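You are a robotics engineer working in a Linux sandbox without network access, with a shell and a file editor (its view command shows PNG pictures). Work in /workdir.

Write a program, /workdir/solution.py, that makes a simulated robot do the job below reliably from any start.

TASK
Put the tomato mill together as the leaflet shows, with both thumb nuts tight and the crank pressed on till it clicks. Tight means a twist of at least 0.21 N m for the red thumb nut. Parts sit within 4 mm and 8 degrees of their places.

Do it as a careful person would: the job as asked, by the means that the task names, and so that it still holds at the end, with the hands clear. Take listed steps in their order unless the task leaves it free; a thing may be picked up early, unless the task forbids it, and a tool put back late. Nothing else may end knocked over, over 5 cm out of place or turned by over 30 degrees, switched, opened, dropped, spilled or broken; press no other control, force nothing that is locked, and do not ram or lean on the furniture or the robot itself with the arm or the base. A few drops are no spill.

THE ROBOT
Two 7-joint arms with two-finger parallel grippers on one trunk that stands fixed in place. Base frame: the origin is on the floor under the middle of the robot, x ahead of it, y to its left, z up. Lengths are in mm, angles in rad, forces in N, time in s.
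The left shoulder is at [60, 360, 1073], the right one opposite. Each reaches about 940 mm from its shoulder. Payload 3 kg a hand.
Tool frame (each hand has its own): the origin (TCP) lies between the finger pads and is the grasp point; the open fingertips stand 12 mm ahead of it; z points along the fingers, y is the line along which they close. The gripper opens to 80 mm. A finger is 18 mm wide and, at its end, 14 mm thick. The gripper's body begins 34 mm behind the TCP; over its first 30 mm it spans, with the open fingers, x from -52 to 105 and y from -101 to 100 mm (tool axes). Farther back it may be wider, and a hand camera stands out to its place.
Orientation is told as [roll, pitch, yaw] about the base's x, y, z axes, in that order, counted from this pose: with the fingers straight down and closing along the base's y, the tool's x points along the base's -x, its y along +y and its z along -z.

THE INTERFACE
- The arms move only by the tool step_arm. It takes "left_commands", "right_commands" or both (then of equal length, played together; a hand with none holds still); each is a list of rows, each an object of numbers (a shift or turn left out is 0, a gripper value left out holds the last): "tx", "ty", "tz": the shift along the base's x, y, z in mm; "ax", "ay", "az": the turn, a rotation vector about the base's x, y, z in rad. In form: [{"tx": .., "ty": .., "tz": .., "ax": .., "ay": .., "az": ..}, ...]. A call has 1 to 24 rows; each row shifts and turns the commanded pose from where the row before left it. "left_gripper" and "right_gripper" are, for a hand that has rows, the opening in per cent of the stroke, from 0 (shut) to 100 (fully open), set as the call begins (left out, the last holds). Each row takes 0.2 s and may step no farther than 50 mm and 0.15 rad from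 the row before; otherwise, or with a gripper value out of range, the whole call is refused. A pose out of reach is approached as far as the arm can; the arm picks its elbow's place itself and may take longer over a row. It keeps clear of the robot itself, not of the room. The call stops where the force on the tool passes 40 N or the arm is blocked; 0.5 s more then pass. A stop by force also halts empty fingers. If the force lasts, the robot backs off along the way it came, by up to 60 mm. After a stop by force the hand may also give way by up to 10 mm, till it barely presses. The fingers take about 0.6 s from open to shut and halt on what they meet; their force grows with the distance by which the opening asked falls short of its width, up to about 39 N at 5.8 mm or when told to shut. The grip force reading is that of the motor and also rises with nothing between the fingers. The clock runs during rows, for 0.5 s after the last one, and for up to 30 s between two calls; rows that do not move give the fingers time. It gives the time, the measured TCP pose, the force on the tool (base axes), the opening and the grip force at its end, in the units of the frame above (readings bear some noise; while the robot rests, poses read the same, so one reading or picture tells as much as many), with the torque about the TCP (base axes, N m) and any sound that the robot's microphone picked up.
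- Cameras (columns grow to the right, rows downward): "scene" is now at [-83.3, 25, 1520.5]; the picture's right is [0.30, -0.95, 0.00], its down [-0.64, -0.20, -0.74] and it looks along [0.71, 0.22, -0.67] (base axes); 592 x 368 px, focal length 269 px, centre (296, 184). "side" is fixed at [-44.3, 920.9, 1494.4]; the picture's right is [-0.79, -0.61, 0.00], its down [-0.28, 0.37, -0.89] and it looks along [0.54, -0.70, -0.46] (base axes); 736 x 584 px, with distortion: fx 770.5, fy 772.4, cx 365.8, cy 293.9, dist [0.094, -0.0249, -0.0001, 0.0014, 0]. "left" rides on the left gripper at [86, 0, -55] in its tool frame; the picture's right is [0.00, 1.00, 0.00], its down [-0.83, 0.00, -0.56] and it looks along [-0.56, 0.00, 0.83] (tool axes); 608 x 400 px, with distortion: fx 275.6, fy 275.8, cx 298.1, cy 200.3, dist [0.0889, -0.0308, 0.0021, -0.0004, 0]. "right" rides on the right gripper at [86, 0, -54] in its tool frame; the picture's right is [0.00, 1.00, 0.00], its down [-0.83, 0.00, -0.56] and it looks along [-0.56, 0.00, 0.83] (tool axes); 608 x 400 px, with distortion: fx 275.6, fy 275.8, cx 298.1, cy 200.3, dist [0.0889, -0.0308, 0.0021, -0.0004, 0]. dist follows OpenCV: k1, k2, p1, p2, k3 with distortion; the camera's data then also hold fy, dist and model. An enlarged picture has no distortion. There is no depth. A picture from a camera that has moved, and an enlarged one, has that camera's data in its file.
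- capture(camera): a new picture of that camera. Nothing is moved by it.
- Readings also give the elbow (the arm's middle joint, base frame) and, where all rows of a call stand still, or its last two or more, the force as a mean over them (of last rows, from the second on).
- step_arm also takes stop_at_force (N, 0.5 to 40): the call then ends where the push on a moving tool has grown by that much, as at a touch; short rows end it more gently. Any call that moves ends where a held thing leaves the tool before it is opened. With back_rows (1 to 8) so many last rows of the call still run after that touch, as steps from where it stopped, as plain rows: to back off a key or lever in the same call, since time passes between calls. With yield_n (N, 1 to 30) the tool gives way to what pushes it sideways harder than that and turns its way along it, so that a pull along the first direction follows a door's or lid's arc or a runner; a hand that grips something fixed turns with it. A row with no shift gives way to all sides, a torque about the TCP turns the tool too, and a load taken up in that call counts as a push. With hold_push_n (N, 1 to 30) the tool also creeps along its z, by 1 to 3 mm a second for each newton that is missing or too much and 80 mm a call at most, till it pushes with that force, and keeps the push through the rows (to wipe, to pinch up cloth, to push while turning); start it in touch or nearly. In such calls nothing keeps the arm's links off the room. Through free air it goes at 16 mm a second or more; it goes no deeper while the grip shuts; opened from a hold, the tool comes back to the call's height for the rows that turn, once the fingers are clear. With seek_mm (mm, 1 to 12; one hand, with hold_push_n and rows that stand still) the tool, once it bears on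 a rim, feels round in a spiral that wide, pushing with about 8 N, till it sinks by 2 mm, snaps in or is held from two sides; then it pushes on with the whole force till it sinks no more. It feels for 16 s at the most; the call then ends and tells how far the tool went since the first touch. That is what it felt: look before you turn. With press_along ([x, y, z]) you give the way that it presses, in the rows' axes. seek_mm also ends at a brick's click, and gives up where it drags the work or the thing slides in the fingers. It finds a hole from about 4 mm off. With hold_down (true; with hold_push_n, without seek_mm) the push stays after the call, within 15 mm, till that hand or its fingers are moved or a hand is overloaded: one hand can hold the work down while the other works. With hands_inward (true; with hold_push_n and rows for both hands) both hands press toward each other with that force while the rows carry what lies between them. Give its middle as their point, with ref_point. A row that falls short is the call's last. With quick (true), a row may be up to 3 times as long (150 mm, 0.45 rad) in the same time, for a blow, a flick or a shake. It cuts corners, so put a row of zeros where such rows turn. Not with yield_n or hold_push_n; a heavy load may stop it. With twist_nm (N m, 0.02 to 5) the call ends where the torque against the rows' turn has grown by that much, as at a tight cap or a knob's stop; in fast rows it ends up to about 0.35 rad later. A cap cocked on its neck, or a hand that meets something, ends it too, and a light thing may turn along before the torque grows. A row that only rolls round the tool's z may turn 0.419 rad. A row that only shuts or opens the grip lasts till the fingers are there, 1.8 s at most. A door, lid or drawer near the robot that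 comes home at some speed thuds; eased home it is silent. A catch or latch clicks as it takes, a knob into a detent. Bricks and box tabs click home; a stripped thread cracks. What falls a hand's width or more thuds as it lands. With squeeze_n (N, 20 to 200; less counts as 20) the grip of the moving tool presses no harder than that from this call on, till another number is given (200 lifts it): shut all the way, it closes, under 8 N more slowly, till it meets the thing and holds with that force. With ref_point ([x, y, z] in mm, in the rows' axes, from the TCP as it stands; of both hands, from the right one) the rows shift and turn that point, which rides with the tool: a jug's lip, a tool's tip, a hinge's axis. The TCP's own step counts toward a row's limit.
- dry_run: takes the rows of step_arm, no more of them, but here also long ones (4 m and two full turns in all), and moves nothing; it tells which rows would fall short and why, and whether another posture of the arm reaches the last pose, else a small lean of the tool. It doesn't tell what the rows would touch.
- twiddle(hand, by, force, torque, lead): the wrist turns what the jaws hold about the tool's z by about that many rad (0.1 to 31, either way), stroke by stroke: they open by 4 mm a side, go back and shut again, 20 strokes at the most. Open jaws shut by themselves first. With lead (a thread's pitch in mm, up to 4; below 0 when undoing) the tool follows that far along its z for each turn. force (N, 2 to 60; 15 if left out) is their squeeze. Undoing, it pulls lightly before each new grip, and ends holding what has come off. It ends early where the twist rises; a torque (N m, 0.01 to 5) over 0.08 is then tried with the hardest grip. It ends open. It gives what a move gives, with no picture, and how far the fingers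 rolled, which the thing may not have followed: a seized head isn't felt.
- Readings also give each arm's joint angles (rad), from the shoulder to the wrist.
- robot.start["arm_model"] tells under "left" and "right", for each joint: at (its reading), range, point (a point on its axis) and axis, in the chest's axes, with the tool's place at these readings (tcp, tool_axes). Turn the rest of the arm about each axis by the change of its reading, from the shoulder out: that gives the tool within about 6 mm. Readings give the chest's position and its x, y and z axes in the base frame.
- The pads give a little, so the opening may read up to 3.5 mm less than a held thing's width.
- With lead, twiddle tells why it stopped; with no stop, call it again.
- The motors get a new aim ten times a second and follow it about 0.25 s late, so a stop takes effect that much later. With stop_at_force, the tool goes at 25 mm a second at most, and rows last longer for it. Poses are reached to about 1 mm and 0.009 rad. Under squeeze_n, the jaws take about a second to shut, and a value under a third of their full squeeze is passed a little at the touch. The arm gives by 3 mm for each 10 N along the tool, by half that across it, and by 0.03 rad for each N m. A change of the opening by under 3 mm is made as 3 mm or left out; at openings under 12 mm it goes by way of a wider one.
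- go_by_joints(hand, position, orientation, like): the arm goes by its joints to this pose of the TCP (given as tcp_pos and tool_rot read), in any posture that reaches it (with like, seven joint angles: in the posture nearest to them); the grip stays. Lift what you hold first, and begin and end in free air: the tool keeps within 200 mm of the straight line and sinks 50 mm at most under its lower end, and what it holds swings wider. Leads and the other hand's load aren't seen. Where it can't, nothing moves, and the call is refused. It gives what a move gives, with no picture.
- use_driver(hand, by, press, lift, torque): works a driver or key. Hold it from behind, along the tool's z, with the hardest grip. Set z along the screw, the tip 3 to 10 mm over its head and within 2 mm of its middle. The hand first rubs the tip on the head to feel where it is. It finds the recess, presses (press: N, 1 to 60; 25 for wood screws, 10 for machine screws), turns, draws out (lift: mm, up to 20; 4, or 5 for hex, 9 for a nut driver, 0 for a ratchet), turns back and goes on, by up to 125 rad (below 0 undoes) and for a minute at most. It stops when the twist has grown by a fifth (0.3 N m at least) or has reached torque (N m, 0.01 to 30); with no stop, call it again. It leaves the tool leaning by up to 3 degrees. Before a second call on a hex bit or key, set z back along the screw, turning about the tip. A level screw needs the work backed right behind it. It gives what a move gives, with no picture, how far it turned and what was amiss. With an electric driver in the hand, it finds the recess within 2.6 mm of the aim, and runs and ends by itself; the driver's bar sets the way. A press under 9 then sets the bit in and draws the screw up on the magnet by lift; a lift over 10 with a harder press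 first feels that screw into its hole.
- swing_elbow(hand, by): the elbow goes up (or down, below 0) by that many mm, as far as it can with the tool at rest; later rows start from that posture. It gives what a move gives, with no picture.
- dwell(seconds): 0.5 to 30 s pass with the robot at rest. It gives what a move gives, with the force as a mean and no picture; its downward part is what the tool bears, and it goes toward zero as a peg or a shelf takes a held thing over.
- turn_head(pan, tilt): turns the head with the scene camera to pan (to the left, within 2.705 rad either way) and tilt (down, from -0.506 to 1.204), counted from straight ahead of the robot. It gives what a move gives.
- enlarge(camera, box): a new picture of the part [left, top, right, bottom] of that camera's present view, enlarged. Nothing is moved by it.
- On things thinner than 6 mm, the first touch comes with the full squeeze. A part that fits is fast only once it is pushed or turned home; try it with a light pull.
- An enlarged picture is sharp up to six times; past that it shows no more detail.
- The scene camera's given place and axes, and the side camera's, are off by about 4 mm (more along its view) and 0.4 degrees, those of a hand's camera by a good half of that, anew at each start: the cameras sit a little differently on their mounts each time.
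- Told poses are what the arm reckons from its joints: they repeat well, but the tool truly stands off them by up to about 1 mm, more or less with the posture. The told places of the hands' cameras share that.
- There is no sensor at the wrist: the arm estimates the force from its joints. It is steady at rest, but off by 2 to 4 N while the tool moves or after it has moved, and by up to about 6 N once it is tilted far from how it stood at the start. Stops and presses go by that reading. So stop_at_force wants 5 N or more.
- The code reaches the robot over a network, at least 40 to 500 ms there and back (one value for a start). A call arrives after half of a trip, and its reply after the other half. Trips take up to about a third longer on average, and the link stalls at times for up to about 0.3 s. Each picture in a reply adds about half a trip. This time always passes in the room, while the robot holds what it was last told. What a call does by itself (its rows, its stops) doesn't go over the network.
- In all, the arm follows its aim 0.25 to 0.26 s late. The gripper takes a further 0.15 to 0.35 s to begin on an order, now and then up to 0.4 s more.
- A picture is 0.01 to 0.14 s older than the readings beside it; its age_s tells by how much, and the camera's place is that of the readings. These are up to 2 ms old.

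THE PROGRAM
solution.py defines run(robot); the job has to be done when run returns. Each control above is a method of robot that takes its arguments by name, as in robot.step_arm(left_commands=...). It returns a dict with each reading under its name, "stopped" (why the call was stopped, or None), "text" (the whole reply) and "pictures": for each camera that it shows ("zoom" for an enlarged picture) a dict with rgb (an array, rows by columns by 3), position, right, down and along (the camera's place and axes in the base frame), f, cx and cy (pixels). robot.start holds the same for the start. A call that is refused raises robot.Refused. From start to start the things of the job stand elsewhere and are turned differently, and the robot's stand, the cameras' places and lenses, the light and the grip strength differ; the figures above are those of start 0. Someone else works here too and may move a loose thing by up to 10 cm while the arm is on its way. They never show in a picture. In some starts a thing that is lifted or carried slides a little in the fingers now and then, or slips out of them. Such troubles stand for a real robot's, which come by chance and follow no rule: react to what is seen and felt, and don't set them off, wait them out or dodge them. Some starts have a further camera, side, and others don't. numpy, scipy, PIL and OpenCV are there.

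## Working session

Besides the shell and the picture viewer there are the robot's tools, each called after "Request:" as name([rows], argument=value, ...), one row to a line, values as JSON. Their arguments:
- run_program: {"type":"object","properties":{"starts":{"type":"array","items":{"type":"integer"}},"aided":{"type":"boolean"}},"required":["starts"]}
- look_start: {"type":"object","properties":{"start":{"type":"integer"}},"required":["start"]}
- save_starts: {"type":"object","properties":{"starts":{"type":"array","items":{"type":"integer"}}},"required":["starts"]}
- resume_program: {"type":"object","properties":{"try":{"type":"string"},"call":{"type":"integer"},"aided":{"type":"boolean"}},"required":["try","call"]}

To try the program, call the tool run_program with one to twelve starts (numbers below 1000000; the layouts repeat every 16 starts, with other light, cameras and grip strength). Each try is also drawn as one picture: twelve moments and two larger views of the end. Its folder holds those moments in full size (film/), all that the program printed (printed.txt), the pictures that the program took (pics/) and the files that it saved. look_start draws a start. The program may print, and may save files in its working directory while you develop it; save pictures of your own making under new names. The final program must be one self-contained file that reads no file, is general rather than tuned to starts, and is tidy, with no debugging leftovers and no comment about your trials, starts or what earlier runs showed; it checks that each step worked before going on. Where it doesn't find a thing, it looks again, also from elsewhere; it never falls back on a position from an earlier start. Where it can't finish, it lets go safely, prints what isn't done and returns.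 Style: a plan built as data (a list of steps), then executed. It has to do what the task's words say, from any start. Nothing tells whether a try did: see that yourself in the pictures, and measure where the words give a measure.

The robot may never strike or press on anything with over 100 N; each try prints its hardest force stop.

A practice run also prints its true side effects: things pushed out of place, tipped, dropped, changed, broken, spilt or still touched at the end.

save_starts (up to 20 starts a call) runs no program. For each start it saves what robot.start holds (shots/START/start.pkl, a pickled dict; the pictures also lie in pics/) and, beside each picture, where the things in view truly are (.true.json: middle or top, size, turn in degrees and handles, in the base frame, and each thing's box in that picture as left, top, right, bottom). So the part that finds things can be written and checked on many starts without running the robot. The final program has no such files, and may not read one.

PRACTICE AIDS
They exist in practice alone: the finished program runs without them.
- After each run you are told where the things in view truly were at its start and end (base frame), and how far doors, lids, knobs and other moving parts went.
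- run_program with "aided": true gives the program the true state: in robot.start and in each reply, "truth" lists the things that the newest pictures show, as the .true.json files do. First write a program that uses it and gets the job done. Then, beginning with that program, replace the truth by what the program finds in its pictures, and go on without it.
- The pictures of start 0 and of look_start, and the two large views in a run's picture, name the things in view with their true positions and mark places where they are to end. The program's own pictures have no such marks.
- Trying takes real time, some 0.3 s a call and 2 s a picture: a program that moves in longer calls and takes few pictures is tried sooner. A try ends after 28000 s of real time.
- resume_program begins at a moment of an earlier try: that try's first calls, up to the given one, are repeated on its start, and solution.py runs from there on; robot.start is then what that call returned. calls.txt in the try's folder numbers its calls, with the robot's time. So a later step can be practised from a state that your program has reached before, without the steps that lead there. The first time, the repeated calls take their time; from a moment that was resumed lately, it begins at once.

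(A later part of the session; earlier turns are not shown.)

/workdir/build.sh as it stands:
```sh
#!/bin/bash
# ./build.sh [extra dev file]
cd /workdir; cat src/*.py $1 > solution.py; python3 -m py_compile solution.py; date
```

```bash
cd /workdir && cat src/f_space.py src/g_bench.py
```

```text
# ---------------------------------------------------------------- free space

WALL, SILL, SILL_FROM = 570.0, 60.0, 235.0  # in the board's frame: the wall past its right end, with a window sill


def kind_of(name):
    return name.split()[-1]


def hand_boxes(gap, load=None):
    """The gripper, with a margin round its body, and what it holds, as boxes (low, high) in the tool's frame."""
    boxes = [((-22, -104, -64), (22, 104, -31)), ((-35, -104, -110), (35, 104, -58)),
             ((-53, -22, -110), (0, 22, -33)), ((68, -20, -90), (112, 20, -43)),
             ((0, -12, -110), (80, 12, -62)), ((-52, -52, -270), (52, 52, -105))]
    finger = ((9, 0, 14.3, -6, 12), (10, 8, 20.5, -14, -6), (11, 12, 26, -34, -14))
    for (half, inner, outer, top, bottom), side in itertools.product(finger, (-1, 1)):
        ys = sorted((side * (gap / 2 + inner), side * (gap / 2 + outer)))
        boxes.append(((-half, ys[0], top), (half, ys[1], bottom)))
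    if load:
        points = apply(load.pose, MESHES[kind_of(load.name)].verts)
        boxes.append((points.min(0), points.max(0)))
    return np.array(boxes, float)


def box_corners(boxes):
    ends = np.array(list(itertools.product((0, 1), repeat=3)))
    return np.where(ends[:, None], boxes[:, 1], boxes[:, 0]).reshape(-1, 3)


BOARD_RIM = np.array([(x, y, 0) for x in np.arange(-BOARD_X, BOARD_X, 3) for y in (-BOARD_Y, BOARD_Y)]
                     + [(x, y, 0) for x in (-BOARD_X, BOARD_X) for y in np.arange(-BOARD_Y, BOARD_Y, 3)])


class Space:
    """The room that the board, the counter, the wall and the given things leave."""

    def __init__(self, poses):
        clouds = [apply(T, MESHES[kind_of(name)].cloud) for name, T in poses.items() if name != 'board']
        self.things = np.concatenate(clouds + [apply(poses['board'], FIXTURES.cloud)])
        self.points = np.r_[self.things, apply(poses['board'], BOARD_RIM)].astype(np.float32)
        self.to_board = inverse(poses['board'])

    def headroom(self, points, radius=0.0):
        """How far each of these balls is from the board, the counter or the wall."""
        x, y, z = apply(self.to_board, points).T
        off_board = (np.abs(x) > BOARD_X + radius) | (np.abs(y) > BOARD_Y + radius)
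        by_sill = np.abs(z - SILL_FROM - 35) < 35 + radius
        return np.minimum(z + BOARD_THICKNESS * off_board, WALL - SILL * by_sill - x) - radius

    def hand_room(self, T, boxes, also=np.zeros((0, 3))):
        """The least gap round a hand at T, up to 30 mm; also gives further points to keep off."""
        corners = box_corners(boxes)
        room = min(30.0, self.headroom(apply(T, corners)).min())
        if room < 0:
            return room
        local = apply(inverse(T), np.r_[self.points, also])
        local = local[np.all((local > corners.min(0) - room) & (local < corners.max(0) + room), 1)]
        for low, high in boxes:
            outside = np.maximum(np.maximum(low - local, local - high), 0)
            room = min(room, math.sqrt(np.einsum('ij,ij->i', outside, outside).min(initial=900.0)))
        return room

    def arm_room(self, arm, joints):
        """The least gap round the elbow, the forearm and the wrist, where the forearm bulges inward."""
        _, points, axes = arm.forward(joints)
        forearm = np.linspace(points[3], points[4], 5)
        bulge = forearm[3:] - 80 * arm.side * axes[5]
        return min(min(self.headroom(balls, radius).min(), cdist(balls, self.points).min() - radius)
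                   for balls, radius in ((forearm, 85.0), (bulge, 70.0)))

    def effort(self, arm, poses, boxes, least, also=np.zeros((0, 3))):
        """What it costs to put the hand at these poses, or None if it is out of reach or has under least mm."""
        room = 30.0
        if np.linalg.norm(flat(poses[0][:3, 3] - arm.rest[:3, 3] * (1, -1, 1))) < 270:
            return None
        for T in poses:
            room = min(room, self.hand_room(T, boxes, also))
            if room < least:
                return None
        strain = 0.0
        for T in poses[:1] + poses[1:][-1:]:
            joints = arm.posture(T)
            if joints is None or self.arm_room(arm, joints) < 0:
                return None
            strain = max(strain, arm.strain(joints))
        across = max(0.0, -arm.side * poses[0][1, 3])
        return strain + across / 250 + 0.25 * max(0.0, least + 2.0 - room)

    def line_is_free(self, T, shift, boxes, least):
        shares = np.linspace(0, 1, int(np.linalg.norm(shift) // 8) + 2)[1:]
        return all(self.hand_room(shifted(T, share * shift), boxes) >= least for share in shares)

    def way_out(self, arm, T, boxes, level, least):
        """A way from pose T up to that level, stepping aside first if it must: its corners and the last posture.

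        A hand that starts in touch, or a load that is, as on its shaft, may stay so if there is no other way."""
        if T[2, 3] > level - 4:
            return [T], arm.joints if T is arm.aim else arm.posture(T)
        room = self.hand_room(T, boxes)
        gaps = [np.clip(room - 0.7, 0.1, least)] + [room - 0.7] * int(room < 0.1 and (T is arm.aim or bool(arm.load)))
        directions = [-T[:3, 2]] + [R @ X for R in spins(np.eye(3), 8)]
        for gap, aside in itertools.product(gaps, [np.zeros(3)] + [d * far for far in (30, 70) for d in directions]):
            out = shifted(T, aside)
            rise = Z * max(0.0, level - out[2, 3])
            if self.line_is_free(T, aside, boxes, gap) and self.line_is_free(out, rise, boxes, gap):
                joints = arm.posture(shifted(out, rise))
                if joints is not None:
                    return [out, shifted(out, rise)], joints
        return None, None

    def route(self, arm, goal):
        """A way to the goal through free air: poses on the way up, across and down.

        Also gives the posture to swing into, if the way across is long and has room for a move by the joints."""
        boxes = hand_boxes(arm.gap, arm.load)
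        levels = BOARD_TOP + CLEAR + boxes[:, 1, 2].max() + np.array([25, 75, 135, 0, -60])
        near = np.linalg.norm(goal[:3, 3] - arm.aim[:3, 3]) < 150
        ends = min(self.hand_room(T, boxes) for T in (arm.aim, goal)) - 1
        for least, level in itertools.product((15.0, 6.0, 1.5), [0.0] * int(near) + list(levels)):
            (up, first), (down, last) = (self.way_out(arm, T, boxes, level, least) for T in (arm.aim, goal))
            if first is None or last is None:
                continue
            count = math.ceil(max(np.linalg.norm((up[-1] - down[-1])[:3, 3]) / 20, np.abs(last - first).max() / 0.09))
            postures = np.linspace(first, last, count + 1)[1:-1]
            across = [arm.forward(q)[0] for q in postures]
            room = min((self.hand_room(T, boxes) for T in across), default=30.0)
            if room >= (least if level else max(min(least, ends), 1.0)) \
                    and all(self.arm_room(arm, q) > -15 for q in postures):
                return up, across, down[::-1], last if count > 3 and room > 12 else None
        raise Setback(f'the {arm.name} hand has no free way')


# ---------------------------------------------------------------- finding things

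PARTS = ('bar', 'disc', 'crank', 'first nut', 'second nut', 'rotor', 'spring', 'bush')
BULKY = ('leaflet', 'bowl', 'bar')
VANTAGES = ((0.0, 0.45, 560), (0.6, 0.45, 430), (-0.6, 0.45, 430), (0.0, 0.15, 430))  # side, slant, distance


class Bench:
    """Where everything is, and the looking that finds it out."""

    def __init__(self, robot):
        self.robot = robot
        self.arms = [Arm(robot, 'left'), Arm(robot, 'right')]
        self.poses, self.fitted, self.overview = {}, [], None
        self.witness = None  # the arm that last saw the bowl; the two arms' reckonings differ a little

    def space(self, *without):
        return Space({name: T for name, T in self.poses.items() if name not in without})

    def solids(self, *without):
        """The known things as (mesh, pose), to be allowed for in pictures."""
        return [(FIXTURES if name == 'board' else MESHES[kind_of(name)], T)
                for name, T in self.poses.items() if name not in without]

    def place(self, name, T):
        """Note a thing's pose; the fitted parts go with the bowl."""
        if name == 'bowl':
            for part in self.fitted:
                self.poses[part] = T @ inverse(self.poses['bowl']) @ self.poses[part]
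        self.poses[name] = T

    def on_mill(self, name):
        middle = apply(inverse(self.poses['bowl']) @ self.poses[name], MESHES[kind_of(name)].middle)
        return np.linalg.norm(flat(middle)) < 140 and middle[2] > SEAT

    def move(self, arm, goal):
        """Bring a hand to the goal: up, then across by the joints, planned anew from the posture that it has there."""
        space, stopped = self.space(), None
        up, across, down, joints = space.route(arm, goal)
        for _ in range(3):
            if len(up) > 1 and not stopped:
                stopped = arm.follow(up)
                up, across, down, joints = space.route(arm, goal)
        if len(up) == 1 and joints is not None and not stopped:
            with suppress(self.robot.Refused):
                stopped, up, across = arm.swing_to(down[0], joints), [], []
        stopped = stopped or arm.follow(up + across + down + [goal])
        arm.check_load()
        if stopped or not arm.is_at(goal, 4.0):
            raise Setback(f'the {arm.name} hand did not get there ({stopped})')

    def park(self, arm):
        if not arm.is_at(arm.rest, 20):
            self.move(arm, arm.rest)

    def travel(self, arm, goal):
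        """Bring a hand to the goal, with the other one out of its way."""
        self.park(self.other(arm))
        self.move(arm, goal)

    def other(self, arm):
        return self.arms[arm is self.arms[0]]

    def nearer_arm(self, point):
        return min(self.arms, key=lambda arm: np.linalg.norm(point - arm.shoulder))

    def viewpoints(self, arm, name, point, distance):
        """Two free poses that show a point from directions about square to each other, or none."""
        space, boxes, options = self.space(), hand_boxes(STROKE), []
        across = self.poses[name][:3, 1] if name == 'bar' else np.zeros(3)
        others = [cloud for mesh, T in self.solids(name, *self.fitted) for cloud in [apply(T, mesh.cloud) - point]]
        others = np.concatenate(others)
        others = others[others[:, 2] > 12]
        for side in np.arange(-4, 5) * 0.4:
            for slant, stretch in ((0.5, 1.0), (0.5, 1.35), (0.25, 1.35), (0.4, 1.9)):
                T = arm.viewpoint(point, arm.azimuth(point) + side, slant, distance * stretch)
                sight = unit(apply(T, arm.mount[:3, 3]) - point)
                blocked = np.linalg.norm(np.cross(others, sight), axis=1).min(initial=99) < 10
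                effort = space.effort(arm, [T], boxes, 15.0)
                if effort is not None:
                    options.append((side, effort + stretch + 2 * blocked + 0.1 * abs(side), T, sight @ across))
                    if not blocked:
                        break
        pairs = [(a[1] + b[1] + abs(abs(a[0] - b[0]) - 1.6) - 2 * min(abs(a[3] - b[3]), 0.5), a[2], b[2])
                 for a, b in itertools.combinations(options, 2) if a[0] != b[0]]
        best = min(pairs, key=lambda pair: pair[0])[1:] if pairs else []
        return sorted(best, key=lambda T: angle_between(T[:3, 0], arm.tool[:3, 0]))

    def close_views(self, arm, name, point, radius):
        views = []
        for T in self.viewpoints(arm, name, point, 150 + 1.2 * radius):
            self.travel(arm, T)
            if arm.gap < STROKE - 5:
                arm.jaws(STROKE)
            views.append(arm.zoom(point, radius))
            views[-1].hidden_by = views[-1].hand + self.solids(name)
        return views

    def inspect(self, name, arm=None, least=SURE, trust=0.1):
        """Look closely where a thing is thought to be; tells whether it is there, and notes its pose."""
        kind, guess = kind_of(name), self.poses[name]
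        point, radius = apply(guess, MESHES[kind].middle), min(MESHES[kind].radius, 118) + 14
        first = self.witness if self.witness and self.on_mill(name) else self.nearer_arm(point)
        for viewer in [arm] if arm else [first, self.other(first)]:
            views = self.close_views(viewer, name, point, radius)
            if views:
                break
        T, sure = identify(kind, guess, views, trust) if views else (guess, 0.0)
        socket = apply(self.poses['board'], np.add(SOCKET, 7 * Z))
        if sure < least or kind != 'rotor' and np.linalg.norm(apply(T, MESHES[kind].middle) - socket) < 8:
            return False
        self.place(name, T)
        if name == 'bowl':
            self.witness = viewer
        return True

    def take_overview(self, side, slant, distance):
        """Views of the whole work top from above: (spots, view) for small things, and wide views."""
        board, tiles, wide = self.poses['board'], [], []
        for arm in self.arms:
            centre = apply(board, (-230 * arm.side, 20, 0))
            for stretch in (1.0, 0.85, 1.2):
                T = arm.viewpoint(centre, side - 0.15 * arm.side, slant, distance * stretch)
                if self.space().effort(arm, [T], hand_boxes(STROKE), 15.0) is not None:
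                    break
            else:
                continue
            self.move(arm, T) if distance > 500 else self.travel(arm, T)
            wide.append(arm.zoom(centre, 1000))
            for x, y in itertools.product((60, 240, 420), (-110, 80, 270)):
                spot = apply(board, (-x * arm.side, y, -3))
                tiles.append((grid(spot, 105, 3.0), arm.zoom(spot, 150)))
        return tiles, wide

    def candidates(self, name):
        """Poses at which the overview seems to show a thing, likeliest first."""
        kind = kind_of(name)
        core, (tiles, wide) = ROUND_CORES.get(kind, MESHES[kind]), self.overview
        if kind in BULKY:
            offsets = itertools.product((-330, 0, 330), (350,) if kind == 'leaflet' else (50,))
            spots = [apply(self.poses['board'], (x, y, -14 * (kind == 'leaflet'))) for x, y in offsets]
            tiles = [(grid(spot, (250, 170), 5.0), view) for spot in spots for view in wide]
        hits, slack = [], 4.0 if kind in BULKY else 2.2
        for spots, view in tiles:
            view.hidden_by = view.masked = view.hand + self.solids(name)
            best = distinct(scan(core, WAYS_OF_LYING[kind], spots, [view], slack)[:150], core, 25, 2)
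            hits += [(score, T, view) for score, T in best]
        checked = []
        for score, T, view in sorted(hits, key=lambda hit: -hit[0])[:10]:
            T, sure = fit(core, T, [view], (slack, slack, 1.0), (min(0.1, 3 / core.radius),) * 3, count=250)
            checked.append((score + sure * paint_agrees(core, T, [view]), T))
        return [T for _, T in distinct(sorted(checked, key=lambda hit: -hit[0]), core, 25, 3)]

    def search(self, name):
        """Look for a thing all over the work top, from one vantage after another and ever less strictly."""
        for k, vantage in enumerate(VANTAGES):
            if k or self.overview is None:
                self.overview = self.take_overview(*vantage)
            for T in self.candidates(name):
                self.place(name, T)
                if name == 'leaflet' or self.inspect(name, least=SURE + 0.05 * (len(VANTAGES) - 1 - k), trust=0.0):
                    return
                if name != 'bowl':
                    del self.poses[name]
        raise Setback(f'the {name} is nowhere to be seen')

    def locate(self, name, arm=None):
        """Make sure of a thing's pose, with that arm's camera if one is given."""
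        if name in self.poses and self.inspect(name, arm):
            return
        self.overview = None
        self.search(name)
        if arm and not self.inspect(name, arm):
            raise Setback(f'the {arm.name} hand cannot see the {name}')

    def find_board(self):
        for rise, pitch in ((140, -0.05), (200, -0.25), (90, 0.1)):
            for arm in self.arms:
                over = pose(arm.shoulder + (310, -140 * arm.side, rise), heading(-0.15 * arm.side, pitch))
                arm.follow([shifted(arm.aim, Z * max(0.0, over[2, 3] - arm.aim[2, 3] - 80)), over])
                arm.jaws(STROKE)
                arm.sight_fingers()
            views = [arm.zoom(apply(arm.tool, 400 * Z), 1000) for arm in self.arms]
            spots = grid(np.array([600, 0, BOARD_TOP - BOARD_THICKNESS]), (350, 250), 8.0)
            hits = distinct(scan(MESHES['board'], WAYS_OF_LYING['board'], spots, views, 7.0), MESHES['board'], 20, 4)
            tries = [fit(MESHES['board'], T, views, (6, 6, 1), (0.001, 0.001, 0.015), count=900) for _, T in hits]
            T, sure = max(tries, key=lambda t: t[1])
            if sure > SURE:
                return self.place('board', T)
        raise Setback('the board is nowhere to be seen')

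    def calibrate(self, arm):
        """Settle how a hand's camera sits, from steep and slanting views of the bowl."""
        point, views, finger_views = apply(self.poses['bowl'], 110 * Z), [], []
        for side, slant in ((-1.1, 0.55), (-1.1, 0.1), (0.0, 0.6), (1.1, 0.1), (1.1, 0.55)):
            T = arm.viewpoint(point, arm.azimuth(point) + side, slant, 300)
            if self.space().effort(arm, [T], hand_boxes(STROKE), 15.0) is not None:
                self.travel(arm, T)
                views.append(arm.zoom(point, 130))
                finger_views = finger_views or arm.sight_fingers()
        if len(views) > 2 and finger_views:
            arm.mount = fit_camera(arm.mount, self.poses['bowl'], views, finger_views)[0]

    def survey(self):
        """Find everything once, so that the hands can keep clear of it; a missing part is sought again in its turn."""
        self.find_board()
        with suppress(Setback):
            self.search('leaflet')
        self.search('bowl')
        for arm in self.arms:
            with suppress(Setback):
                self.calibrate(arm)
        for name in PARTS:
            with suppress(Setback):
                self.search(name)
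```

```bash
cd /workdir && cat src/h_grips.py; cat dev/regress.py
```

```text
# ---------------------------------------------------------------- ways to take a part and to put it down

STEEPEST = math.radians(52)
STANDOFF, SNUG = 45.0, 1.2  # how far back the hand starts its way in, and the least gap round it
SLIDE = 50.0  # how far the mill is slid off a part that lies too near it


@dataclass
class Hold:
    """A stretch of a part that the pads can take, and the heights for the TCP on it, best first."""
    width: float
    span: tuple
    heights: tuple
    frame: np.ndarray = field(default_factory=pose)  # in the part's frame; the stretch lies along its z
    round: bool = True  # else the jaws can close only along its y


def by_its_ends(length, radius, x=0.0):
    """The hold on the two end faces of a round part that lies on its side."""
    return Hold(length, (-radius, radius), (0,), pose((x, 0, length / 2), swing(Y, Z)), False)


HOLDS = {
    'bowl': [Hold(21.8, (2, 63), (35, 50), HANDLE)],
    'disc': [Hold(22.0, (3.2, 17), (21.5,))],
    'rotor': [Hold(8.0, (31, 98), (80, 65, 50))],
    'spring': [Hold(17.0, (0, 34), (37, 28, 17)), by_its_ends(34.0, 8)],
    'bar': [Hold(25.6, (0, 8), (9,), pose(x * X), False) for x in (0, -35, 35)],
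    'bush': [Hold(24.0, (5.5, 14.5), (18.5, 10, 1)), by_its_ends(15.0, 6)],
    'nut': [Hold(29.6, (4, 17), (15.5, 10.5, 3)), by_its_ends(17.0, 7)],
    'crank': [Hold(21.8, (0, 19), (14,), round=False), Hold(25.0, (26, 42), (34,), pose(63 * X)),
              Hold(21.8, (5, 19), (16,)), by_its_ends(20.0, 10), by_its_ends(45.0, 7, 63)],
}
ROLLERS = ('spring', 'bush', 'nut')


@dataclass
class Move:
    """One carry: the arm, its load, how far the jaws are open as they come to it, and where the tool leaves it."""
    cost: float
    arm: Arm
    load: Load
    opening: float
    leave: np.ndarray = None
    fits: bool = False


def askew(load):
    """The angle between a load's upright and the line of the fingers."""
    return angle_between(load.pose[:3, 2], -Z)


def tool_poses(kind, T):
    """The ways to put the pads on a part at pose T: (cost, tool pose, hold), likeliest first."""
    found = []
    for order, hold in enumerate(HOLDS[kind]):
        frame = T @ hold.frame
        axis = frame[:3, 2]
        level = unit(np.cross(Z if abs(axis[2]) < 0.998 else X, axis))
        first, count = (level, 24) if hold.round else (frame[:3, 1], 2)
        for spin, lean in itertools.product(np.arange(count) * 2 * math.pi / count, np.radians(range(-180, 180, 5))):
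            closing = turn(axis * spin) @ first
            fingers = turn(closing * lean) @ -axis
            if angle_between(fingers, -Z) < STEEPEST:
                R = np.c_[np.cross(closing, fingers), closing, fingers]
                cost = 2 * angle_between(fingers, -T[:3, 2]) + 0.7 * angle_between(fingers, -Z) + abs(closing[2])
                found += [(cost + order + 0.4 * rank, pose(apply(frame, height * Z), R), hold)
                          for rank, height in enumerate(hold.heights)]
    return sorted(found, key=lambda way: way[0])


def roomy_grip(space, T, own, tool, hold):
    """The tool's pose, raised as far as it must be, and the opening with which the hand gets round a part, or None."""
    line = apply(T @ hold.frame, np.outer(np.arange(*hold.span, 0.5), Z))
    for rise in (0, 2, 4, 5, 6, 9):
        raised = shifted(tool, rise * Z)
        x, _, z = apply(inverse(raised), line).T
        if ((np.abs(x) < 8) & (z > -6) & (z < 11)).sum() > 8:
            for spare in (16, 8):
                if space.hand_room(raised, hand_boxes(hold.width + spare), own) >= SNUG:
                    return 0.1 * rise + (16 - spare) / 16, raised, hold.width + spare
    return None


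def best_move(space, arms, name, T, wanted, ending, failed):
    """The cheapest carry that starts with a wanted grip on a part at pose T and has an ending, or None."""
    own, endings, moves = apply(T, MESHES[kind_of(name)].cloud), {}, []
    for floor, first, hold in tool_poses(kind_of(name), T):
        if len(moves) > 40 or any(move.cost < floor for move in moves):
            break
        grip = wanted(Load(name, inverse(first) @ T, hold)) and roomy_grip(space, T, own, first, hold)
        if not grip:
            continue
        price, tool, opening = grip
        load, boxes = Load(name, inverse(tool) @ T, hold, tool), hand_boxes(opening)
        way = [tool @ pose(-back * Z) for back in (0, 12, 25, STANDOFF)]
        for arm in arms:
            tried = sum(arm is old.arm and np.allclose(tool, old.load.pick, atol=(0.4, 0.4, 0.4, 25)) for old in failed)
            effort = None if arm.posture(tool) is None else space.effort(arm, way, boxes, SNUG, own)
            if effort is None:
                continue
            spin = load.pose[:3, 0] * (name in ('rotor', 'bar', 'crank'))
            key = arm.name, *np.r_[load.pose[:3, 2:].flat, spin, load.up].round(1)
            if key not in endings:
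                endings[key] = ending(arm, load)
            if endings[key]:
                cost, leave = endings[key]
                moves.append(Move(floor + price + effort + 1.5 * tried + cost, arm, load, opening, leave))
    return min(moves, key=lambda move: move.cost, default=None)


def fitting(space, arm, load, step, seat):
    """The easiest pose in which the tool can leave its load on the seat: (cost, pose), or None."""
    boxes, options = hand_boxes(load.hold.width + 9), []
    count = 2 if kind_of(load.name) == 'bar' else 24
    for k, R in enumerate(spins(np.eye(3), count)):
        seated = seat @ pose(R=R) @ inverse(load.pose)
        over = shifted(seated, Z * (CLEAR - step.seat[2]))
        if arm.posture(over) is None:
            continue
        for fall in np.arange(0, step.fall + 1, 2):
            tool = shifted(seated, fall * Z)
            if space.hand_room(tool, boxes) >= SNUG:
                effort = space.effort(arm, [tool, shifted(tool, 15 * Z), over], boxes, SNUG)
                if effort is not None:
                    options.append((effort + 0.05 * fall + step.facing * (k > 0), tool))
                break
    return min(options, key=lambda option: option[0], default=None)


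def hard_to_take(space, arm, point, top):
    """Whether the arm cannot come at a part there from above, or, if it is not upright, from the side of its top."""
    turns = spins(DOWN, 6) if top[2] > 0.5 else [heading(math.atan2(top[1], top[0]), 0.8)]
    tools = [pose(point + 20 * unit(top + Z), R) for R in turns]
    return all(space.effort(arm, [T, T @ pose(-STANDOFF * Z)], hand_boxes(45), SNUG) is None for T in tools)


def free_spots(space, board, radius, giver, taker):
    """Clear places on the board where one arm may leave a part for an arm to take: (cost, spot), best first."""
    near = (giver.shoulder + taker.shoulder) / 2 * (1, 0.7, 1) + 420 * X
    spots = apply(board, grid(np.zeros(3), (BOARD_X - 40 - radius, max(BOARD_Y - 45 - radius, 0)), 30.0))
    room = np.array([np.linalg.norm(flat(space.things[::4] - spot), axis=1).min() for spot in spots]) - radius
    reach = np.max([np.linalg.norm(flat(spots - arm.shoulder), axis=1) for arm in (giver, taker)], 0)
    costs = np.linalg.norm(flat(spots - near), axis=1) / 200 + (110 - room).clip(0) / 40 + (reach - 650).clip(0) / 50
    kept = []
    for k in np.argsort(costs):
        if room[k] > 15 and reach[k] < 770 and all(np.linalg.norm(spots[k] - other) > 80 for _, other in kept):
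            kept.append((costs[k] + 3 * hard_to_take(space, taker, spots[k], Z), spots[k]))
    return sorted(kept, key=lambda spot: spot[0])


def setting_down(space, arm, load, ups, spots):
    """The best pose in which the tool can leave its load on one of the spots: (cost, pose), or None.

    ups are the directions in the tool's frame that may then point up, best first."""
    mesh, boxes = MESHES[kind_of(load.name)], hand_boxes(load.hold.width + 12)
    for rank, up in enumerate(ups):
        lowest = (apply(load.pose, mesh.verts) @ up).min()
        fall = max(0.3, lowest - (box_corners(boxes) @ up).min() + SNUG + 0.2)
        if fall > 4.5 + 0.5 * rank or angle_between(up, -Z) > STEEPEST:
            continue
        for price, spot in spots[:6]:
            options = []
            for R in spins(swing(DOWN @ up, Z) @ DOWN, 12):
                tool = pose(spot - flat(R @ apply(load.pose, mesh.middle)) + (fall - lowest) * Z, R)
                effort = space.effort(arm, [tool, shifted(tool, 30 * Z), tool @ pose(-STANDOFF * Z)], boxes, SNUG)
                if effort is not None:
                    top = R @ load.pose[:3, 2]
                    effort += 3 * (top[2] < 0.5 and hard_to_take(space, arm, spot + 12 * Z, top))
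                    options.append((0.4 * rank + 0.3 * fall + price + effort, tool))
            if options:
                return min(options, key=lambda option: option[0])
    return None


def choose_move(bench, step, failed):
    """The next carry for a part, or None: to its seat if a grip allows, else to where it can be taken better."""
    name, kind = step.name, kind_of(step.name)
    hold = HOLDS[kind][0]
    T, space, seat = bench.poses[name], bench.space(name), bench.poses['bowl'] @ pose(step.seat)
    if not bench.on_mill(name):
        move = best_move(space, bench.arms, name, T,
                         lambda load: askew(load) < step.askew + 0.01 and (load.hold is hold or kind == 'bar'),
                         lambda arm, load: fitting(space, arm, load, step, seat), failed)
        if move:
            return replace(move, fits=True)
    square = Load(name, inverse(pose(hold.heights[0] * Z, DOWN)), hold)
    able = [arm for arm in bench.arms if fitting(space, arm, square, step, seat)] or [bench.nearer_arm(seat[:3, 3])]
    spots = {arm: free_spots(space, bench.poses['board'], MESHES[kind].radius, arm, arm if arm in able else able[0])
             for arm in bench.arms}
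    upright = np.radians(range(0, 41 if kind == 'rotor' else 16, 5))
    for leans in [upright] + [upright + math.pi / 2] * int(kind in ROLLERS and T[2, 2] < -0.3) + [None]:
        def ending(arm, load):
            axis = load.pose[:3, 2]
            ups = [load.up] if leans is None else [turn(unit(np.cross(axis, -Z)) * lean) @ axis for lean in leans]
            return setting_down(space, arm, load, ups, spots[arm])

        move = best_move(space, bench.arms, name, T,
                         lambda load: leans is None or askew(load) < leans[-1] + STEEPEST, ending, failed)
        if move:
            return move
    return None


def way_to_slide(space, bowl, places):
    """The shift that takes the mill best away from these places with nothing in its way and no step down, or None."""
    def is_free(shift):
        return (np.allclose(space.headroom(feet + 1.2 * shift), space.headroom(feet), atol=1.0)
                and all(cdist(mill + share * shift, near).min() > least for share in np.linspace(0.1, 1, 10)))

    def crowding(shift):
        return np.sum((cdist(flat(mill + shift), flat(places)) + 10) ** -2)

    mill = apply(bowl, MESHES['bowl'].cloud[::4])
    feet = apply(bowl, MESHES['bowl'].verts[MESHES['bowl'].verts[:, 2] < 1])
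    near = space.things[np.linalg.norm(flat(space.things - bowl[:3, 3]), axis=1) < 300]
    least = min(4.0, cdist(mill, near).min() - 0.5)
    shifts = sorted((SLIDE * R @ X for R in spins(np.eye(3), 16)), key=crowding)
    return next((shift for shift in shifts[:8] if is_free(shift)), None)


import sys; sys.path.insert(0,'/workdir/dev')
from chain import *
import re
runs=sorted(glob.glob('/workdir/runs/033_*')+glob.glob('/workdir/runs/035_*')+glob.glob('/workdir/runs/040_*')+glob.glob('/workdir/runs/030_start23'))[int(sys.argv[1])::2]
for r in runs:
    log=open(r+'/log.txt').read()
    for st in PLAN:
        cps=sorted((int(f.split('/')[-1].split('_')[1]),f) for f in glob.glob(r+'/cp_*_'+st.name.replace(' ','_')+'.pkl'))
        if not cps: continue
        job=restore(cps[0][1])
        if st.name not in job.poses: continue
        old=re.findall(r'MOVE '+st.name+r' (\w+ c[\d.]+ ask \d+) .*?-> (FIT|relay)',log)
        old=old[:[b for a,b in old].index('FIT')+1] if any(b=='FIT' for a,b in old) else old
        out=chain(job,st.name)
        if len(out)>len(old) or len(out)>1 or 'FIT' not in out[-1]: print(r[-12:],st.name,old,'\n     '+'\n     '.join(out))
```

```bash
cd /workdir && ./build.sh && cp solution.py /tmp/final_v4.py && awk 'length>120' solution.py | wc -l && python3 -m pyflakes solution.py 2>&1 | head; (timeout 400 python3 -u dev/regress.py 0 > /tmp/r0.txt 2>&1 &) ; timeout 400 python3 -u dev/regress.py 1 > /tmp/r1.txt 2>&1; cat /tmp/r0.txt /tmp/r1.txt | cut -c1-170 | head -70
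```

```text
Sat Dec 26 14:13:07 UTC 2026
0
python3.13: No module named pyflakes
/030_start23 second nut [('right c1.7 ask 10', 'relay'), ('right c2.0 ask 15', 'relay'), ('right c2.2 ask 15', 'relay'), ('right c2.6 ask 20', 'relay'), ('right c0.4 ask 
     right c1.9 ask 10 [ 497. -154.  769.] lean 10d yaw 90 -> relay t0 [ 387. -175.  769.] lean 10d yaw 180 5.6s
     right c0.4 ask 0 [ 387. -175.  770.] lean 0 yaw -180 -> FIT [521. -99. 909.] lean 0 yaw -29 0.6s
/030_start23 crank [('right c4.3 ask 35', 'relay'), ('right c0.6 ask 0', 'FIT')] 
     right c4.7 ask 35 [ 405. -326.  771.] lean 47u yaw 119 -> relay t0 [ 422. -298.  788.] lean 35d yaw 180 1.0s
     right c0.5 ask 0 [ 420. -235.  768.] lean 0 yaw 88 -> FIT [522.  10. 918.] lean 0 yaw 89 0.5s
/033_start25 crank [('right c3.8 ask 35', 'relay'), ('right c0.5 ask 0', 'FIT')] 
     right c4.2 ask 35 [ 554. -221.  772.] lean 47u yaw -126 -> relay t0 [ 502. -305.  789.] lean 35d yaw 150 1.0s
     right c0.4 ask 0 [ 531. -250.  768.] lean 0 yaw 58 -> FIT [522.  16. 918.] lean 0 yaw -3 0.3s
/033_start28 crank [('right c4.2 ask 35', 'relay'), ('right c0.7 ask 0', 'FIT')] 
     right c4.5 ask 35 [ 335. -265.  772.] lean 47u yaw 94 -> relay t0 [ 432. -309.  789.] lean 35d yaw 180 1.4s
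     right c0.8 ask 0 [ 430. -246.  768.] lean 0 yaw 88 -> FIT [528.  29. 919.] lean 0 yaw 86 0.4s
/033_start30 crank [('right c4.3 ask 35', 'relay'), ('right c0.0 ask 0', 'FIT')] 
     right c4.6 ask 35 [ 701. -319.  772.] lean 48u yaw -64 -> relay t0 [ 542. -327.  788.] lean 35d yaw 90 1.4s
     right c0.1 ask 0 [ 605. -325.  768.] lean 0 yaw -2 -> FIT [664. -73. 921.] lean 0 yaw 91 0.5s
/033_start43 crank [('right c4.6 ask 40', 'relay'), ('right c0.7 ask 0', 'FIT')] 
     right c4.7 ask 40 [ 466. -380.  771.] lean 43u yaw 66 -> relay t5 [ 417. -309.  789.] lean 35d yaw 180 1.1s
     right c0.5 ask 0 [ 417. -246.  768.] lean 0 yaw 87 -> FIT [518. -32. 919.] lean 0 yaw 87 0.5s
035_start101 crank [('right c6.5 ask 65', 'relay'), ('right c0.3 ask 0', 'FIT')] 
     right c6.5 ask 65 [ 645. -344.  771.] lean 17d yaw 127 -> relay t15 [ 622. -363.  791.] lean 50u yaw 30 0.9s
     right c0.3 ask 0 [ 592. -308.  768.] lean 0 yaw -62 -> FIT [575. -76. 915.] lean 5u yaw 177 0.5s
035_start103 first nut [('right c1.8 ask 10', 'relay'), ('right c0.6 ask 0', 'FIT')] 
     right c2.0 ask 10 [ 497. -154.  770.] lean 10d yaw 90 -> relay t0 [ 387. -175.  769.] lean 10d yaw 180 6.4s
     right c0.9 ask 0 [ 387. -175.  770.] lean 0 yaw -180 -> FIT [523. 120. 909.] lean 0 yaw 75 0.8s
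035_start103 crank [('right c4.5 ask 35', 'relay'), ('right c0.5 ask 0', 'FIT')] 
     right c4.7 ask 35 [ 405. -326.  772.] lean 47u yaw 119 -> relay t0 [ 422. -298.  788.] lean 35d yaw 180 1.1s
     right c0.6 ask 0 [ 419. -235.  768.] lean 0 yaw 88 -> FIT [522.  11. 918.] lean 0 yaw 90 0.5s
035_start108 crank [('right c4.2 ask 35', 'relay'), ('right c0.7 ask 0', 'FIT')] 
     right c4.6 ask 35 [ 335. -265.  773.] lean 47u yaw 94 -> relay t0 [ 418. -309.  790.] lean 35d yaw 150 1.6s
     right c0.9 ask 0 [ 446. -252.  768.] lean 0 yaw 58 -> FIT [528.  28. 920.] lean 0 yaw 88 0.3s
035_start111 bush [('left c10.0 ask 155', 'relay'), ('left c3.6 ask 70', 'relay'), ('left c3.5 ask 65', 'relay'), ('left c4.0 ask 65', 'relay'), ('left c4.6 ask 95', 'rel
     left c10.2 ask 135 [390. 287. 756.] lean 45u yaw -120 -> relay t105 [504. 272. 774.] lean 30d yaw -150 1.7s
     left c4.7 ask 45 [487. 262. 771.] lean 45u yaw -150 -> relay t15 [498. 267. 775.] lean 30d yaw 180 0.8s
     left c0.1 ask 0 [497. 267. 772.] lean 0 yaw -180 -> FIT [551.   9. 907.] lean 0 yaw -87 0.3s
035_start111 crank [('right c3.9 ask 35', 'relay'), ('right c2.3 ask 0', 'FIT')] 
     right c4.2 ask 35 [ 536. -180.  771.] lean 47u yaw -48 -> relay t0 [ 519. -305.  788.] lean 35d yaw 150 1.2s
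     right c2.2 ask 0 [ 549. -250.  768.] lean 0 yaw 58 -> FIT [548.   5. 919.] lean 0 yaw -28 0.3s
040_start209 crank [('right c7.2 ask 65', 'relay'), ('right c0.5 ask 0', 'FIT')] 
     right c7.4 ask 65 [ 484. -352.  769.] lean 20d yaw -12 -> relay t15 [ 582. -330.  791.] lean 50u yaw 0 1.1s
     right c0.4 ask 0 [ 584. -267.  768.] lean 0 yaw 88 -> FIT [678. -19. 918.] lean 0 yaw 89 0.5s
/033_start24 crank [('right c4.7 ask 35', 'relay'), ('right c0.5 ask 0', 'FIT')] 
     right c4.8 ask 35 [ 438. -253.  772.] lean 47u yaw -144 -> relay t0 [ 464. -296.  789.] lean 35d yaw 150 1.1s
     right c0.5 ask 0 [ 493. -240.  768.] lean 0 yaw 58 -> FIT [571.  40. 918.] lean 0 yaw 89 0.3s
/033_start26 crank [('right c3.9 ask 35', 'relay'), ('right c0.4 ask 0', 'FIT')] 
     right c4.2 ask 35 [ 506. -311.  773.] lean 47u yaw -46 -> relay t0 [ 457. -306.  789.] lean 35d yaw 150 1.0s
     right c0.5 ask 0 [ 486. -251.  768.] lean 0 yaw 58 -> FIT [561. -29. 920.] lean 0 yaw 91 0.3s
/033_start29 bush [('left c10.1 ask 155', 'relay'), ('left c4.4 ask 45', 'relay'), ('left c0.2 ask 0', 'FIT')] 
     left c10.2 ask 145 [344. 165. 758.] lean 35u yaw -75 -> relay t180 [475. 216. 773.] lean 35u yaw 0 2.6s
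     left c9.9 ask 135 [475. 216. 771.] lean 45u yaw 15 -> relay t105 [482. 220. 774.] lean 30d yaw -150 1.8s
     left c4.8 ask 45 [465. 210. 771.] lean 45u yaw -150 -> relay t15 [477. 217. 775.] lean 30d yaw -150 0.7s
     left c0.2 ask 0 [475. 216. 772.] lean 0 yaw -150 -> FIT [580. -20. 907.] lean 0 yaw -89 0.3s
/033_start29 crank [('right c5.7 ask 35', 'relay'), ('right c0.4 ask 0', 'FIT')] 
     right c6.1 ask 65 [ 474. -402.  771.] lean 17d yaw 36 -> relay t15 [ 480. -300.  791.] lean 50u yaw 0 0.8s
     right c0.5 ask 0 [ 481. -237.  768.] lean 0 yaw 88 -> FIT [580. -20. 919.] lean 0 yaw 90 0.5s
/033_start31 bush [('left c9.9 ask 155', 'relay'), ('left c3.6 ask 70', 'relay'), ('left c6.9 ask 60', 'relay'), ('left c0.1 ask 0', 'FIT')] 
     left c10.9 ask 155 [390. 287. 756.] lean 25d yaw -90 -> relay t105 [503. 271. 775.] lean 50u yaw 30 1.5s
     left c4.8 ask 45 [486. 261. 771.] lean 45u yaw -150 -> relay t15 [498. 266. 775.] lean 30d yaw 180 0.7s
     left c0.1 ask 0 [496. 266. 772.] lean 0 yaw -180 -> FIT [551.   9. 907.] lean 0 yaw -86 0.3s
/033_start31 crank [('right c3.8 ask 35', 'relay'), ('right c2.3 ask 0', 'FIT')] 
     right c4.2 ask 35 [ 536. -180.  772.] lean 47u yaw -48 -> relay t0 [ 519. -307.  789.] lean 35d yaw 150 1.1s
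     right c2.4 ask 0 [ 548. -251.  768.] lean 0 yaw 58 -> FIT [550.   8. 919.] lean 0 yaw -28 0.3s
035_start100 second nut [('right c6.3 ask 45', 'relay'), ('right c0.0 ask 0', 'FIT')] 
     right c6.5 ask 40 [ 511. -152.  760.] lean 50u yaw 180 -> relay t10 [ 625. -158.  773.] lean 30d yaw -0 1.4s
     right c0.0 ask 0 [ 629. -158.  770.] lean 0 yaw 180 -> FIT [731. -79. 909.] lean 0 yaw 97 0.2s
035_start100 crank [('right c4.2 ask 35', 'relay'), ('right c0.2 ask 0', 'FIT')] 
     right c4.4 ask 35 [ 550. -314.  771.] lean 47u yaw 157 -> relay t0 [ 618. -308.  788.] lean 35d yaw 150 1.4s
     right c0.2 ask 0 [ 648. -253.  768.] lean 0 yaw 58 -> FIT [729.  30. 919.] lean 0 yaw 91 0.3s
035_start105 crank [('right c3.7 ask 35', 'relay'), ('right c0.6 ask 0', 'FIT')] 
     right c4.3 ask 35 [ 554. -222.  771.] lean 47u yaw -126 -> relay t0 [ 499. -306.  789.] lean 35d yaw 150 1.0s
     right c0.3 ask 0 [ 529. -250.  768.] lean 0 yaw 58 -> FIT [522.  16. 919.] lean 0 yaw -5 0.3s
```

Request:
run_program(starts=[356,357,358,359,360,361,362,363])

```text
start 356: the program ran to its end; ended at 1731 s after 855 calls; force stops 0; side effects: none; picture: runs/055_start356/film.png
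truly, at the start (base frame, mm): tomato mill bowl middle [701.0, 30.0, 829.0], turned -90.0 degrees; sieve disc middle [545.0, 299.0, 763.0], turned -160.0 degrees; mill rotor middle [815.0, 247.0, 800.0], turned 5.0 degrees; short spring middle [789.0, 422.0, 771.0], turned -143.0 degrees; cross bar middle [795.0, -270.0, 764.0], turned -90.0 degrees; bearing bush middle [822.0, 362.0, 761.0], turned 48.0 degrees; red thumb nut middle [578.0, -188.0, 762.0], turned 80.0 degrees; red thumb nut middle [518.0, -152.0, 755.0], turned -90.0 degrees; mill crank middle [573.0, -290.0, 767.0], turned -114.0 degrees; grey prep board middle [695.0, 30.0, 754.0], turned -90.0 degrees
truly, at the end (base frame, mm): tomato mill bowl middle [701.0, 30.0, 829.0], turned -90.0 degrees; sieve disc middle [730.0, 30.0, 825.0], turned -115.0 degrees; mill rotor middle [730.0, 28.0, 871.0], turned -88.0 degrees; short spring middle [730.0, 29.0, 871.0], turned 128.0 degrees; cross bar middle [730.0, 29.0, 891.0], turned -90.0 degrees; bearing bush middle [729.0, 28.0, 897.0], turned 22.0 degrees; red thumb nut middle [730.0, 139.0, 902.0], turned -60.0 degrees; red thumb nut middle [729.0, -81.0, 902.0], turned 29.0 degrees; mill crank middle [731.0, -6.0, 928.0], turned -87.0 degrees
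bush: the bush is not where it was
The mill is put together.

start 357: the program ran to its end; ended at 1849 s after 947 calls; force stops 0; side effects: none; picture: runs/055_start357/film.png
truly, at the start (base frame, mm): tomato mill bowl middle [584.0, -52.0, 824.0], turned 177.0 degrees; sieve disc middle [595.0, 254.0, 763.0], turned -90.0 degrees; mill rotor middle [672.0, 412.0, 800.0], turned 160.0 degrees; short spring middle [539.0, 376.0, 771.0], turned -14.0 degrees; cross bar middle [771.0, -295.0, 764.0], turned -90.0 degrees; bearing bush middle [783.0, 405.0, 761.0], turned 120.0 degrees; red thumb nut middle [529.0, -321.0, 762.0], turned -12.0 degrees; red thumb nut middle [604.0, -281.0, 762.0], turned -151.0 degrees; mill crank middle [613.0, -353.0, 767.0], turned 37.0 degrees; grey prep board middle [670.0, 5.0, 754.0], turned -90.0 degrees
truly, at the end (base frame, mm): tomato mill bowl middle [582.0, -53.0, 824.0], turned 177.0 degrees; sieve disc middle [580.0, -82.0, 821.0], turned 3.0 degrees; mill rotor middle [574.0, -79.0, 867.0], turned 173.0 degrees; short spring middle [573.0, -79.0, 867.0], turned -41.0 degrees; cross bar middle [575.0, -78.0, 887.0], turned -3.0 degrees; bearing bush middle [573.0, -77.0, 892.0], turned -161.0 degrees; red thumb nut middle [684.0, -85.0, 906.0], turned 133.0 degrees; red thumb nut middle [465.0, -72.0, 889.0], turned 179.0 degrees; mill crank middle [537.0, -72.0, 920.0], turned 174.0 degrees
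bar: the bar has slipped out
bar: the bar has slipped out
The mill is put together.

start 358: the program ran to its end; ended at 1493 s after 836 calls; force stops 0; side effects: none; picture: runs/055_start358/film.png
truly, at the start (base frame, mm): tomato mill bowl middle [551.0, -20.0, 829.0], turned -90.0 degrees; sieve disc middle [441.0, 214.0, 763.0], turned -20.0 degrees; mill rotor middle [700.0, 329.0, 803.0], turned 42.0 degrees; short spring middle [696.0, 235.0, 771.0], turned 7.0 degrees; cross bar middle [645.0, -320.0, 764.0], turned -90.0 degrees; bearing bush middle [489.0, 322.0, 761.0], turned -22.0 degrees; red thumb nut middle [535.0, -194.0, 762.0], turned 167.0 degrees; red thumb nut middle [387.0, -203.0, 762.0], turned 10.0 degrees; mill crank middle [381.0, -267.0, 760.0], turned -134.0 degrees; grey prep board middle [545.0, -20.0, 754.0], turned -90.0 degrees
truly, at the end (base frame, mm): tomato mill bowl middle [551.0, -19.0, 829.0], turned -90.0 degrees; sieve disc middle [580.0, -18.0, 825.0], turned -68.0 degrees; mill rotor middle [580.0, -20.0, 872.0], turned -94.0 degrees; short spring middle [580.0, -20.0, 872.0], turned -86.0 degrees; cross bar middle [580.0, -19.0, 891.0], turned -90.0 degrees; bearing bush middle [580.0, -20.0, 897.0], turned 68.0 degrees; red thumb nut middle [580.0, -129.0, 902.0], turned 155.0 degrees; red thumb nut middle [579.0, 91.0, 902.0], turned 149.0 degrees; mill crank middle [578.0, -55.0, 927.0], turned -94.0 degrees
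disc: the disc has slipped out
The mill is put together.

start 359: the program ran to its end; ended at 1700 s after 778 calls; force stops 0; side effects: none; picture: runs/055_start359/film.png
truly, at the start (base frame, mm): tomato mill bowl middle [494.0, 11.0, 829.0], turned -91.0 degrees; sieve disc middle [372.0, 248.0, 763.0], turned 25.0 degrees; mill rotor middle [676.0, 237.0, 793.0], turned 110.0 degrees; short spring middle [394.0, 357.0, 771.0], turned 10.0 degrees; cross bar middle [584.0, -290.0, 764.0], turned -91.0 degrees; bearing bush middle [615.0, 339.0, 761.0], turned 162.0 degrees; red thumb nut middle [498.0, -153.0, 762.0], turned -119.0 degrees; red thumb nut middle [523.0, -239.0, 762.0], turned -177.0 degrees; mill crank middle [438.0, -321.0, 767.0], turned -151.0 degrees; leaflet middle [806.0, -210.0, 873.0], turned -91.0 degrees; grey prep board middle [488.0, 11.0, 754.0], turned -91.0 degrees
truly, at the end (base frame, mm): tomato mill bowl middle [494.0, 11.0, 829.0], turned -91.0 degrees; sieve disc middle [523.0, 11.0, 825.0], turned 159.0 degrees; mill rotor middle [522.0, 10.0, 871.0], turned -96.0 degrees; short spring middle [522.0, 11.0, 871.0], turned 49.0 degrees; cross bar middle [522.0, 11.0, 891.0], turned -91.0 degrees; bearing bush middle [522.0, 10.0, 897.0], turned 146.0 degrees; red thumb nut middle [520.0, -99.0, 902.0], turned -83.0 degrees; red thumb nut middle [525.0, 121.0, 902.0], turned 144.0 degrees; mill crank middle [519.0, -23.0, 928.0], turned -95.0 degrees
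The mill is put together.

start 360: the program ran to its end; ended at 1861 s after 1131 calls; force stops 0; side effects: none; picture: runs/055_start360/film.png
truly, at the start (base frame, mm): tomato mill bowl middle [545.0, 42.0, 829.0], turned -90.0 degrees; sieve disc middle [385.0, 275.0, 763.0], turned -27.0 degrees; mill rotor middle [694.0, 260.0, 798.0], turned 76.0 degrees; short spring middle [688.0, 369.0, 771.0], turned -14.0 degrees; cross bar middle [641.0, -257.0, 764.0], turned -90.0 degrees; bearing bush middle [391.0, 378.0, 761.0], turned 9.0 degrees; red thumb nut middle [450.0, -297.0, 762.0], turned -15.0 degrees; red thumb nut middle [531.0, -266.0, 762.0], turned -34.0 degrees; mill crank middle [430.0, -221.0, 767.0], turned -55.0 degrees; grey prep board middle [539.0, 42.0, 754.0], turned -90.0 degrees; leaflet middle [865.0, -293.0, 873.0], turned -90.0 degrees
truly, at the end (base frame, mm): tomato mill bowl middle [545.0, 41.0, 829.0], turned -91.0 degrees; sieve disc middle [574.0, 40.0, 825.0], turned -70.0 degrees; mill rotor middle [575.0, 39.0, 871.0], turned -91.0 degrees; short spring middle [575.0, 39.0, 871.0], turned 70.0 degrees; cross bar middle [574.0, 41.0, 891.0], turned 89.0 degrees; bearing bush middle [575.0, 40.0, 897.0], turned 24.0 degrees; red thumb nut middle [573.0, -70.0, 902.0], turned -115.0 degrees; red thumb nut middle [576.0, 150.0, 902.0], turned -177.0 degrees; mill crank middle [574.0, 7.0, 928.0], turned -91.0 degrees
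disc: the disc has slipped out
rotor: the rotor has slipped out
spring: the spring has slipped out
bar: the bar has slipped out
The mill is put together.

start 361: the program ran to its end; ended at 1560 s after 853 calls; force stops 0; side effects: none; picture: runs/055_start361/film.png
truly, at the start (base frame, mm): tomato mill bowl middle [525.0, 47.0, 829.0], turned 175.0 degrees; sieve disc middle [491.0, 307.0, 763.0], turned -168.0 degrees; mill rotor middle [697.0, 414.0, 802.0], turned -23.0 degrees; short spring middle [498.0, 411.0, 771.0], turned -64.0 degrees; cross bar middle [677.0, -271.0, 764.0], turned -90.0 degrees; bearing bush middle [688.0, 286.0, 761.0], turned -59.0 degrees; red thumb nut middle [529.0, -339.0, 762.0], turned -102.0 degrees; red thumb nut middle [468.0, -296.0, 762.0], turned 129.0 degrees; mill crank middle [536.0, -194.0, 767.0], turned -36.0 degrees; grey prep board middle [579.0, 30.0, 754.0], turned -90.0 degrees
truly, at the end (base frame, mm): tomato mill bowl middle [524.0, 48.0, 829.0], turned 175.0 degrees; sieve disc middle [522.0, 19.0, 825.0], turned -22.0 degrees; mill rotor middle [521.0, 19.0, 871.0], turned 176.0 degrees; short spring middle [520.0, 19.0, 871.0], turned -55.0 degrees; cross bar middle [523.0, 18.0, 891.0], turned -5.0 degrees; bearing bush middle [521.0, 19.0, 897.0], turned -117.0 degrees; red thumb nut middle [412.0, 28.0, 902.0], turned 61.0 degrees; red thumb nut middle [631.0, 10.0, 902.0], turned 138.0 degrees; mill crank middle [488.0, 21.0, 928.0], turned 176.0 degrees
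first nut: the first nut is not where it was
The mill is put together.

start 362: the program ran to its end; ended at 1547 s after 765 calls; force stops 0; side effects: none; picture: runs/055_start362/film.png
truly, at the start (base frame, mm): tomato mill bowl middle [533.0, -29.0, 829.0], turned -88.0 degrees; sieve disc middle [383.0, 347.0, 763.0], turned -74.0 degrees; mill rotor middle [699.0, 269.0, 794.0], turned -125.0 degrees; short spring middle [637.0, 369.0, 771.0], turned 59.0 degrees; cross bar middle [636.0, -326.0, 764.0], turned -88.0 degrees; bearing bush middle [635.0, 133.0, 761.0], turned -177.0 degrees; red thumb nut middle [507.0, -204.0, 762.0], turned -117.0 degrees; red thumb nut middle [554.0, -405.0, 762.0], turned -101.0 degrees; mill crank middle [475.0, -324.0, 767.0], turned 43.0 degrees; grey prep board middle [527.0, -29.0, 754.0], turned -88.0 degrees
truly, at the end (base frame, mm): tomato mill bowl middle [533.0, -28.0, 829.0], turned -89.0 degrees; sieve disc middle [562.0, -27.0, 825.0], turned 97.0 degrees; mill rotor middle [562.0, -29.0, 872.0], turned -95.0 degrees; short spring middle [561.0, -30.0, 871.0], turned 116.0 degrees; cross bar middle [562.0, -27.0, 891.0], turned -89.0 degrees; bearing bush middle [561.0, -29.0, 897.0], turned -156.0 degrees; red thumb nut middle [563.0, -137.0, 902.0], turned -134.0 degrees; red thumb nut middle [561.0, 83.0, 902.0], turned 168.0 degrees; mill crank middle [558.0, -63.0, 927.0], turned -95.0 degrees
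The mill is put together.

start 363: the program ran to its end; ended at 1896 s after 1382 calls; force stops 0; side effects: none; picture: runs/055_start363/film.png
truly, at the start (base frame, mm): tomato mill bowl middle [492.0, -31.0, 829.0], turned -91.0 degrees; sieve disc middle [346.0, 247.0, 763.0], turned 94.0 degrees; mill rotor middle [690.0, 355.0, 786.0], turned 85.0 degrees; short spring middle [369.0, 148.0, 771.0], turned 122.0 degrees; cross bar middle [581.0, -333.0, 764.0], turned -91.0 degrees; bearing bush middle [538.0, 385.0, 761.0], turned 175.0 degrees; red thumb nut middle [464.0, -202.0, 762.0], turned 63.0 degrees; red thumb nut middle [456.0, -295.0, 762.0], turned -14.0 degrees; mill crank middle [489.0, -404.0, 767.0], turned 155.0 degrees; grey prep board middle [486.0, -31.0, 754.0], turned -91.0 degrees
truly, at the end (base frame, mm): tomato mill bowl middle [492.0, -31.0, 829.0], turned -91.0 degrees; sieve disc middle [520.0, -31.0, 825.0], turned -7.0 degrees; mill rotor middle [496.0, -72.0, 909.0], turned -113.0 degrees; short spring middle [497.0, -71.0, 907.0], turned -58.0 degrees; cross bar middle [495.0, -58.0, 920.0], turned -124.0 degrees; bearing bush middle [538.0, 385.0, 761.0], turned 175.0 degrees; red thumb nut middle [464.0, -202.0, 762.0], turned 63.0 degrees; red thumb nut middle [456.0, -295.0, 762.0], turned -14.0 degrees; mill crank middle [489.0, -404.0, 767.0], turned 155.0 degrees
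rotor: the rotor has slipped out
bar: the bar has slipped out
bar: the rotor is not where it was
bar: the rotor is not where it was
bar: the rotor is not where it was
bar: the rotor is not where it was
bar: the rotor is not where it was
bar: the rotor is not where it was
bar: the rotor is not where it was
bar: the rotor is not where it was
bar: the rotor is not where it was
bar: the rotor is not where it was
bar: the rotor is not where it was
bar: the rotor is not where it was
bar: the rotor is not where it was
bar: the rotor is not where it was
bar: the rotor is not where it was
bar: the rotor is not where it was
bar: the rotor is not where it was
bar: the rotor is not where it was
bar: the rotor is not where it was
Not fitted: bar, bush, first nut, second nut, crank
```

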